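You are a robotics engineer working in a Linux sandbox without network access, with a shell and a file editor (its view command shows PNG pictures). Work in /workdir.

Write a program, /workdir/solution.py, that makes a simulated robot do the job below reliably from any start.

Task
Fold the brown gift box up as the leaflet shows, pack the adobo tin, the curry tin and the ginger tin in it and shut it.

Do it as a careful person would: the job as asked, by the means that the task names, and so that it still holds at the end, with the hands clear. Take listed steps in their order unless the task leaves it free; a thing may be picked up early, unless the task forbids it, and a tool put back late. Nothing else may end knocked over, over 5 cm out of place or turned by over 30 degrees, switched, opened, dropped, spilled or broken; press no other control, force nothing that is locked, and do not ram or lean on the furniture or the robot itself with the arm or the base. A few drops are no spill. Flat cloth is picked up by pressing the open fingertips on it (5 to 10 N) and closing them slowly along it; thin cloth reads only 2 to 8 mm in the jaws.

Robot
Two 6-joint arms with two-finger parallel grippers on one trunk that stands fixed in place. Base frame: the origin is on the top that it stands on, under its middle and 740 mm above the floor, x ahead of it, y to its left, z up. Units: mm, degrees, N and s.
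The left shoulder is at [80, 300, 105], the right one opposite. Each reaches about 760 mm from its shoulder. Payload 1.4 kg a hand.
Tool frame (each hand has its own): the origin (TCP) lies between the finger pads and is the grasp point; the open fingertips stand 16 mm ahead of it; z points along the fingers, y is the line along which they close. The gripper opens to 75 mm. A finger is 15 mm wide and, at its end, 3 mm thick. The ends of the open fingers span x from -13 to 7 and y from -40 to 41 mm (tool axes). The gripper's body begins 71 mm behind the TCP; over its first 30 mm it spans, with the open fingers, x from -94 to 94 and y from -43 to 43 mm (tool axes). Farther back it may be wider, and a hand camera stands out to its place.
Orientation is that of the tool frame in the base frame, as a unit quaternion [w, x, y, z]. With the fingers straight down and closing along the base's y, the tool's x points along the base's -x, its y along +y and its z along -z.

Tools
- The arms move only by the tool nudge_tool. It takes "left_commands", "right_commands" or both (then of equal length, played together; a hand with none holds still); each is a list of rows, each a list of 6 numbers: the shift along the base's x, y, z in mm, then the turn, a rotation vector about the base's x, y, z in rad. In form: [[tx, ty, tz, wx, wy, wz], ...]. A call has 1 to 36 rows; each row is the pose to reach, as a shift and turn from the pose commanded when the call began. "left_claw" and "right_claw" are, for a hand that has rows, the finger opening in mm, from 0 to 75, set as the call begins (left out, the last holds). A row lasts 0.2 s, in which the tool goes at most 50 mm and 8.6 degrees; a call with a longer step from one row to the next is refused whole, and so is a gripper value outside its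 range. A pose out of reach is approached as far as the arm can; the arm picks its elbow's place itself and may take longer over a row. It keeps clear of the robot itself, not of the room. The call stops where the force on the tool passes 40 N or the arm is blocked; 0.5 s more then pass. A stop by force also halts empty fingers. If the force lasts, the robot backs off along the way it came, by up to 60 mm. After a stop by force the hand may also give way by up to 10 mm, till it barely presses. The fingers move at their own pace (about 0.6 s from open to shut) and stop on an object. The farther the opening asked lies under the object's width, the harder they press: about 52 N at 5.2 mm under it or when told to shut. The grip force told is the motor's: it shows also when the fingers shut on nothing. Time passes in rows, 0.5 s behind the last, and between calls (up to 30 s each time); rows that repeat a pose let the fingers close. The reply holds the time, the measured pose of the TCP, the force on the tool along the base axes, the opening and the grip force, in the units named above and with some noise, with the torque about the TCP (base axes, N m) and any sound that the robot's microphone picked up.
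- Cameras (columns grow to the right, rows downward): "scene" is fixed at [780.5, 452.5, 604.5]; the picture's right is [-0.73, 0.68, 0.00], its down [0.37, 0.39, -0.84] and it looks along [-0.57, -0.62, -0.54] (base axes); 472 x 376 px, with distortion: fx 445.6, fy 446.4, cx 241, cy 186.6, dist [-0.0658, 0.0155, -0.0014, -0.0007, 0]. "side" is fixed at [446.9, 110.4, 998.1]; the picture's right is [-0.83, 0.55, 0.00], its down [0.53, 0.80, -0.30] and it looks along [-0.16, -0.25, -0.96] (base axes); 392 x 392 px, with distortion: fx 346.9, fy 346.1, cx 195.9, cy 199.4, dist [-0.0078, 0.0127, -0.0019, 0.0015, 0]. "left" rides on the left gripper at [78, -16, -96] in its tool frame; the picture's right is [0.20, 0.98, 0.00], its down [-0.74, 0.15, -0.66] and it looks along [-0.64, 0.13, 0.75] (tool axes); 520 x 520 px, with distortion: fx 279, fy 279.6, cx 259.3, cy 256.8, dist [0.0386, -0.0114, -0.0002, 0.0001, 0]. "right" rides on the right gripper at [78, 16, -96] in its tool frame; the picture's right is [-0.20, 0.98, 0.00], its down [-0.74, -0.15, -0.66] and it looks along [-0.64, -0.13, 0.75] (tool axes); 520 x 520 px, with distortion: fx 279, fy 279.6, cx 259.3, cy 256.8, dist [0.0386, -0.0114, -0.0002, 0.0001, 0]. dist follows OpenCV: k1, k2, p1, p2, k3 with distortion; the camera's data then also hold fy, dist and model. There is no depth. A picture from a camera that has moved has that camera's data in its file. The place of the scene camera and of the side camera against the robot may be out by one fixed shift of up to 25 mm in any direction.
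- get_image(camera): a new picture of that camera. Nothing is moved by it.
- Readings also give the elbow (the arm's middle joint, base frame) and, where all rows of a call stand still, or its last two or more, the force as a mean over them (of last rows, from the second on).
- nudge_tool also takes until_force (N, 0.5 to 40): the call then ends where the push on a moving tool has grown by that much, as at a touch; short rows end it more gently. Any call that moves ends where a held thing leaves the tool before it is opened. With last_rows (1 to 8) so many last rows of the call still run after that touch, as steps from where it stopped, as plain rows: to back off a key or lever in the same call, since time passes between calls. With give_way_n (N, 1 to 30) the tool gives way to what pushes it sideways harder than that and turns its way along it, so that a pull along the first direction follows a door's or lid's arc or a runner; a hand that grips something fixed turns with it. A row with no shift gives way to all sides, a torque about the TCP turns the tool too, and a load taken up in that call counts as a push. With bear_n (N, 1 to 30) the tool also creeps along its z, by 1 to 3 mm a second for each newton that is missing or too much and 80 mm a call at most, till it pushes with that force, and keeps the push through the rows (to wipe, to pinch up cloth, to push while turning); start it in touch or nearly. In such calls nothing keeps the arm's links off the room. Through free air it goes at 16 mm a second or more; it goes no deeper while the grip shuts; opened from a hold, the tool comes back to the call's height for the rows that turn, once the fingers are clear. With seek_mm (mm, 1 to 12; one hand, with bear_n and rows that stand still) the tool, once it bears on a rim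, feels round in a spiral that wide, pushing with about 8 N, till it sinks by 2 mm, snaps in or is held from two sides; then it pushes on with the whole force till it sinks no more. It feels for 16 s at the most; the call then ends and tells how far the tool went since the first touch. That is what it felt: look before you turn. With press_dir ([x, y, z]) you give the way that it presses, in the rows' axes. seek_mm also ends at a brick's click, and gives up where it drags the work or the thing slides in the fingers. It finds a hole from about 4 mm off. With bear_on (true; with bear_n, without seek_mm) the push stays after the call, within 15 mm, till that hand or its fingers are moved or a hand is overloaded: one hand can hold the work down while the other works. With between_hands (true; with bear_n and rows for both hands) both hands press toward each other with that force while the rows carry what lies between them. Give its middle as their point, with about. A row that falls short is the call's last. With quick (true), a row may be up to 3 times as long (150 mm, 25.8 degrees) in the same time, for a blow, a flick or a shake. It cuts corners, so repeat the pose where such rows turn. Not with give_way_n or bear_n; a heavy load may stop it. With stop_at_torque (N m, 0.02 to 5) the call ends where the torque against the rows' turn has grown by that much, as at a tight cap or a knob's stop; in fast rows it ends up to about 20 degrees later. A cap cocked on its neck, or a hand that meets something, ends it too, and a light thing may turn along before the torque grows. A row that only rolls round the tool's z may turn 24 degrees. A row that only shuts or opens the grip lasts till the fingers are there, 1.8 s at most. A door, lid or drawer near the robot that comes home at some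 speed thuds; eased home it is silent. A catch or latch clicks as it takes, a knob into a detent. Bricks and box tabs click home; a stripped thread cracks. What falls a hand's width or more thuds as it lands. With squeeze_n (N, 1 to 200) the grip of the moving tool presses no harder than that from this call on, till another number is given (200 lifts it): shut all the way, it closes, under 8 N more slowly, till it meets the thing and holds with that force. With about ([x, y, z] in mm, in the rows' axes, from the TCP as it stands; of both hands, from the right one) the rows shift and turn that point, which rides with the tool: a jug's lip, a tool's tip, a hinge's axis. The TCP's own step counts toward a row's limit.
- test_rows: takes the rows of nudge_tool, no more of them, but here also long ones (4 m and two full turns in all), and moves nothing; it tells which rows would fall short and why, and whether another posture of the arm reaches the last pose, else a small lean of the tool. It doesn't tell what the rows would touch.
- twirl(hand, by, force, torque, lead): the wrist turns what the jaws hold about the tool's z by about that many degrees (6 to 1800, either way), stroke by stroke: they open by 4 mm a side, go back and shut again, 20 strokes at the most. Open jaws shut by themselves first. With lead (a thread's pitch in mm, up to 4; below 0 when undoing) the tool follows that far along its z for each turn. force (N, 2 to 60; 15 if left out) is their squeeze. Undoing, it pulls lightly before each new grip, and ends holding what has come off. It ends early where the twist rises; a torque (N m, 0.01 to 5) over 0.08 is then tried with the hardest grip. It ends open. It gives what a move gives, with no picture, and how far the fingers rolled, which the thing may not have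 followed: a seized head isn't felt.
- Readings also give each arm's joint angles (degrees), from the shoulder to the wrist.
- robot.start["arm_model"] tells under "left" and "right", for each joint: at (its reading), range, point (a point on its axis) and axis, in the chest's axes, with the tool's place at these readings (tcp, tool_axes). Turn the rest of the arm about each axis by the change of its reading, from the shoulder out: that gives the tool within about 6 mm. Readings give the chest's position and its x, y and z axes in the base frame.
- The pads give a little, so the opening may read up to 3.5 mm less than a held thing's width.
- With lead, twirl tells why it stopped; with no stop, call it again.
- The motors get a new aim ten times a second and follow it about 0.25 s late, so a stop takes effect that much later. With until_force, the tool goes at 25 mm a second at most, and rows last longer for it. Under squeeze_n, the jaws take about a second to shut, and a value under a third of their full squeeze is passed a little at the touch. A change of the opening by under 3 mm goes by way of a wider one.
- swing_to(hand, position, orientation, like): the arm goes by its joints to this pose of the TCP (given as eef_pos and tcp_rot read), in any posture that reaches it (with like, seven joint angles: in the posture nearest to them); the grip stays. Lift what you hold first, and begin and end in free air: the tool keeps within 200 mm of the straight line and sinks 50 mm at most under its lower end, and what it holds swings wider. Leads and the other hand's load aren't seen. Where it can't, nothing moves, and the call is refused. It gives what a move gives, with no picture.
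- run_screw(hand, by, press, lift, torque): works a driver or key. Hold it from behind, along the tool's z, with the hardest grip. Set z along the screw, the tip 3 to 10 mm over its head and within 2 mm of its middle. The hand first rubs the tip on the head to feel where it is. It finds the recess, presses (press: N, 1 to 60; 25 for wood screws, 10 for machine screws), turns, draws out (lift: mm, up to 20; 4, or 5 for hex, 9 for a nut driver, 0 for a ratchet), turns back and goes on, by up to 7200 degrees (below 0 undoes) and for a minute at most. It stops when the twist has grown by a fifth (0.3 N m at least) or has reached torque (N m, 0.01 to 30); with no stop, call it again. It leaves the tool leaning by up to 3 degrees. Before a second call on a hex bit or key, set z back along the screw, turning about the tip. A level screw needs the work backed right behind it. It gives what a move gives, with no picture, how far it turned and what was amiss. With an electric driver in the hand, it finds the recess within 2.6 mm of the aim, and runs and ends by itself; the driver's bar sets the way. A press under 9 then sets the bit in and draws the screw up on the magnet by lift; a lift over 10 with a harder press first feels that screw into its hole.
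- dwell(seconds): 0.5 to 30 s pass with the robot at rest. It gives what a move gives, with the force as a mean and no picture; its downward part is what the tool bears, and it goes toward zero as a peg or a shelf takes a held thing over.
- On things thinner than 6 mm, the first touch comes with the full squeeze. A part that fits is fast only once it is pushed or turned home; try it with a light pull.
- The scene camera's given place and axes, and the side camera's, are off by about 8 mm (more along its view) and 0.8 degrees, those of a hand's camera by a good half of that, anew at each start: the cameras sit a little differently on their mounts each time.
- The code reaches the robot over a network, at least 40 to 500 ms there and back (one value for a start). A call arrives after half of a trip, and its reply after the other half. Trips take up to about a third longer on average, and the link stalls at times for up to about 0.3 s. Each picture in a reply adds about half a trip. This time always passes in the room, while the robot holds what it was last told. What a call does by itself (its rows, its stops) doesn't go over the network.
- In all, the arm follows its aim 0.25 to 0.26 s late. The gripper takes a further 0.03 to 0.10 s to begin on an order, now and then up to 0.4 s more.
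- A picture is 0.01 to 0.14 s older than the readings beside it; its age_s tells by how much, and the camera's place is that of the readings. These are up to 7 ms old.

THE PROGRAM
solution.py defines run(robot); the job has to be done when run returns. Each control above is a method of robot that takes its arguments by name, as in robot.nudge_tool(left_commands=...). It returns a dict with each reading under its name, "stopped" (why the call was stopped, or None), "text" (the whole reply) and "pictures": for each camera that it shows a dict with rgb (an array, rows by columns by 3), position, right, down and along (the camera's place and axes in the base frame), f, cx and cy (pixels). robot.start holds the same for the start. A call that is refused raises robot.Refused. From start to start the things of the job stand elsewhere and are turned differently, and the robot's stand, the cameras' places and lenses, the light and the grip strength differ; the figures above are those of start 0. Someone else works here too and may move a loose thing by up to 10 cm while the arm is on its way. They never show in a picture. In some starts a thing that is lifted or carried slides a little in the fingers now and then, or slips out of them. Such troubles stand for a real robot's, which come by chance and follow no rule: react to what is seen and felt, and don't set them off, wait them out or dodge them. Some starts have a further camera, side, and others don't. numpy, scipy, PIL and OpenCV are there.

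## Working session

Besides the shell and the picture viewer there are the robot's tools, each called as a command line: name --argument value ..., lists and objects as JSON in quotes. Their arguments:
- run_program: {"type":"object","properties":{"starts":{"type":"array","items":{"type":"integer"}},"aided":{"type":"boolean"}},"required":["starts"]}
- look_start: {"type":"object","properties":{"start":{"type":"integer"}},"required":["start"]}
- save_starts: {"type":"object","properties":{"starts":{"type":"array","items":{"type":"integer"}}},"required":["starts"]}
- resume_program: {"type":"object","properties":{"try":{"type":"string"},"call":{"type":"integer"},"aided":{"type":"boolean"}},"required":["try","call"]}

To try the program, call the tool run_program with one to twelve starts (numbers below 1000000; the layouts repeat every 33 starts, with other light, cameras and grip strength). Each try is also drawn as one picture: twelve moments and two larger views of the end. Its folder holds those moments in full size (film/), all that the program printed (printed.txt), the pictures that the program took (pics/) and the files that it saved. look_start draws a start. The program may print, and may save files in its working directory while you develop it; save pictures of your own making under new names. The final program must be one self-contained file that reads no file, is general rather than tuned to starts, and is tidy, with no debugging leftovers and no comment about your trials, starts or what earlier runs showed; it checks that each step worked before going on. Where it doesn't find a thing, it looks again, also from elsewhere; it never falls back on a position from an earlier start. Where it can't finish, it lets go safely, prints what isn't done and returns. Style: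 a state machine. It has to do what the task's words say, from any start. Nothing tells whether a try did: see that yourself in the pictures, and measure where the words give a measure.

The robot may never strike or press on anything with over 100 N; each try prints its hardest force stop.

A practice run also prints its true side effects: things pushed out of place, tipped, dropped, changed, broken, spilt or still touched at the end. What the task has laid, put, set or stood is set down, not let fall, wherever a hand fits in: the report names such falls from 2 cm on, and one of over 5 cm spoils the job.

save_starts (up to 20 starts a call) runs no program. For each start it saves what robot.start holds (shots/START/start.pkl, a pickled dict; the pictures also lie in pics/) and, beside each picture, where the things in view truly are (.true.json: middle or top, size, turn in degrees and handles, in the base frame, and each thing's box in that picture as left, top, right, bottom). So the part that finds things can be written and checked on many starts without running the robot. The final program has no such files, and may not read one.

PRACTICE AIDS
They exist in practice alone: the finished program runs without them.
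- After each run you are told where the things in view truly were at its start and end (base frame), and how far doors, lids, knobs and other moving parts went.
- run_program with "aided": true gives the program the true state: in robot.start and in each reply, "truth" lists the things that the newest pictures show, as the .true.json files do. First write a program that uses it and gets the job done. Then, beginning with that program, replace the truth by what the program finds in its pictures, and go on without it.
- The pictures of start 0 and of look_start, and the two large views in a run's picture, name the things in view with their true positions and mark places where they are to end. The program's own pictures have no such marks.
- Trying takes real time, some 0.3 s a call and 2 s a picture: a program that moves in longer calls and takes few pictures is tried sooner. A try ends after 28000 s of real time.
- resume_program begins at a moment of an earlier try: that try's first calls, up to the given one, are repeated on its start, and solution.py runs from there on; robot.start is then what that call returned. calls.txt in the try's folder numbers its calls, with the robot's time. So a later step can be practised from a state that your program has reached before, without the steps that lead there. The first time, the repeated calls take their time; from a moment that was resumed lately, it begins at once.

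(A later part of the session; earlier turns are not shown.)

```bash
cd /workdir; ls; ls dev runs | tail -120
```

```text
dev
pics
runs
shots
solution.py
start0
tmp
dev:
arm.py
base.py
cam.py
dry.py
e1.py
e10.py
e11.py
e12.py
e13.py
e14.py
e15.py
e16.py
e17.py
e18.py
e19.py
e2.py
e20.py
e21.py
e22.py
e23.py
e24.py
e25.py
e26.py
e27.py
e28.py
e29.py
e3.py
e30.py
e31.py
e4.py
e5.py
e6.py
e7.py
e8.py
e9.py
kin.py
mk.sh
mont.py
off.py
out.sh
p1.py
p2.py
rs.sh
scan.py
xlib.py

runs:
003_start0
004_start24
005_start24
006_start24
007_start24
008_start24
009_start24
010_start24
011_start24
012_start24
013_start24
014_start24
015_start24
016_start24
017_start24
018_start24
019_start24
020_start24
021_start24
022_start24
023_start24
024_start24
025_start24
026_start24
027_start24
028_start24
029_start24
030_start24
031_start24
032_start24
033_start24
034_start24
035_start24
036_start24
037_start24
038_start24
039_start24
040_start24
041_start24
042_start24
043_start24
044_start24
045_start24
046_start24
047_start24
048_start24
049_start24
050_start24
051_start24
052_start24
053_start24
054_start24
055_start24
056_start24
057_start24
058_start24
059_start24
060_start24
```

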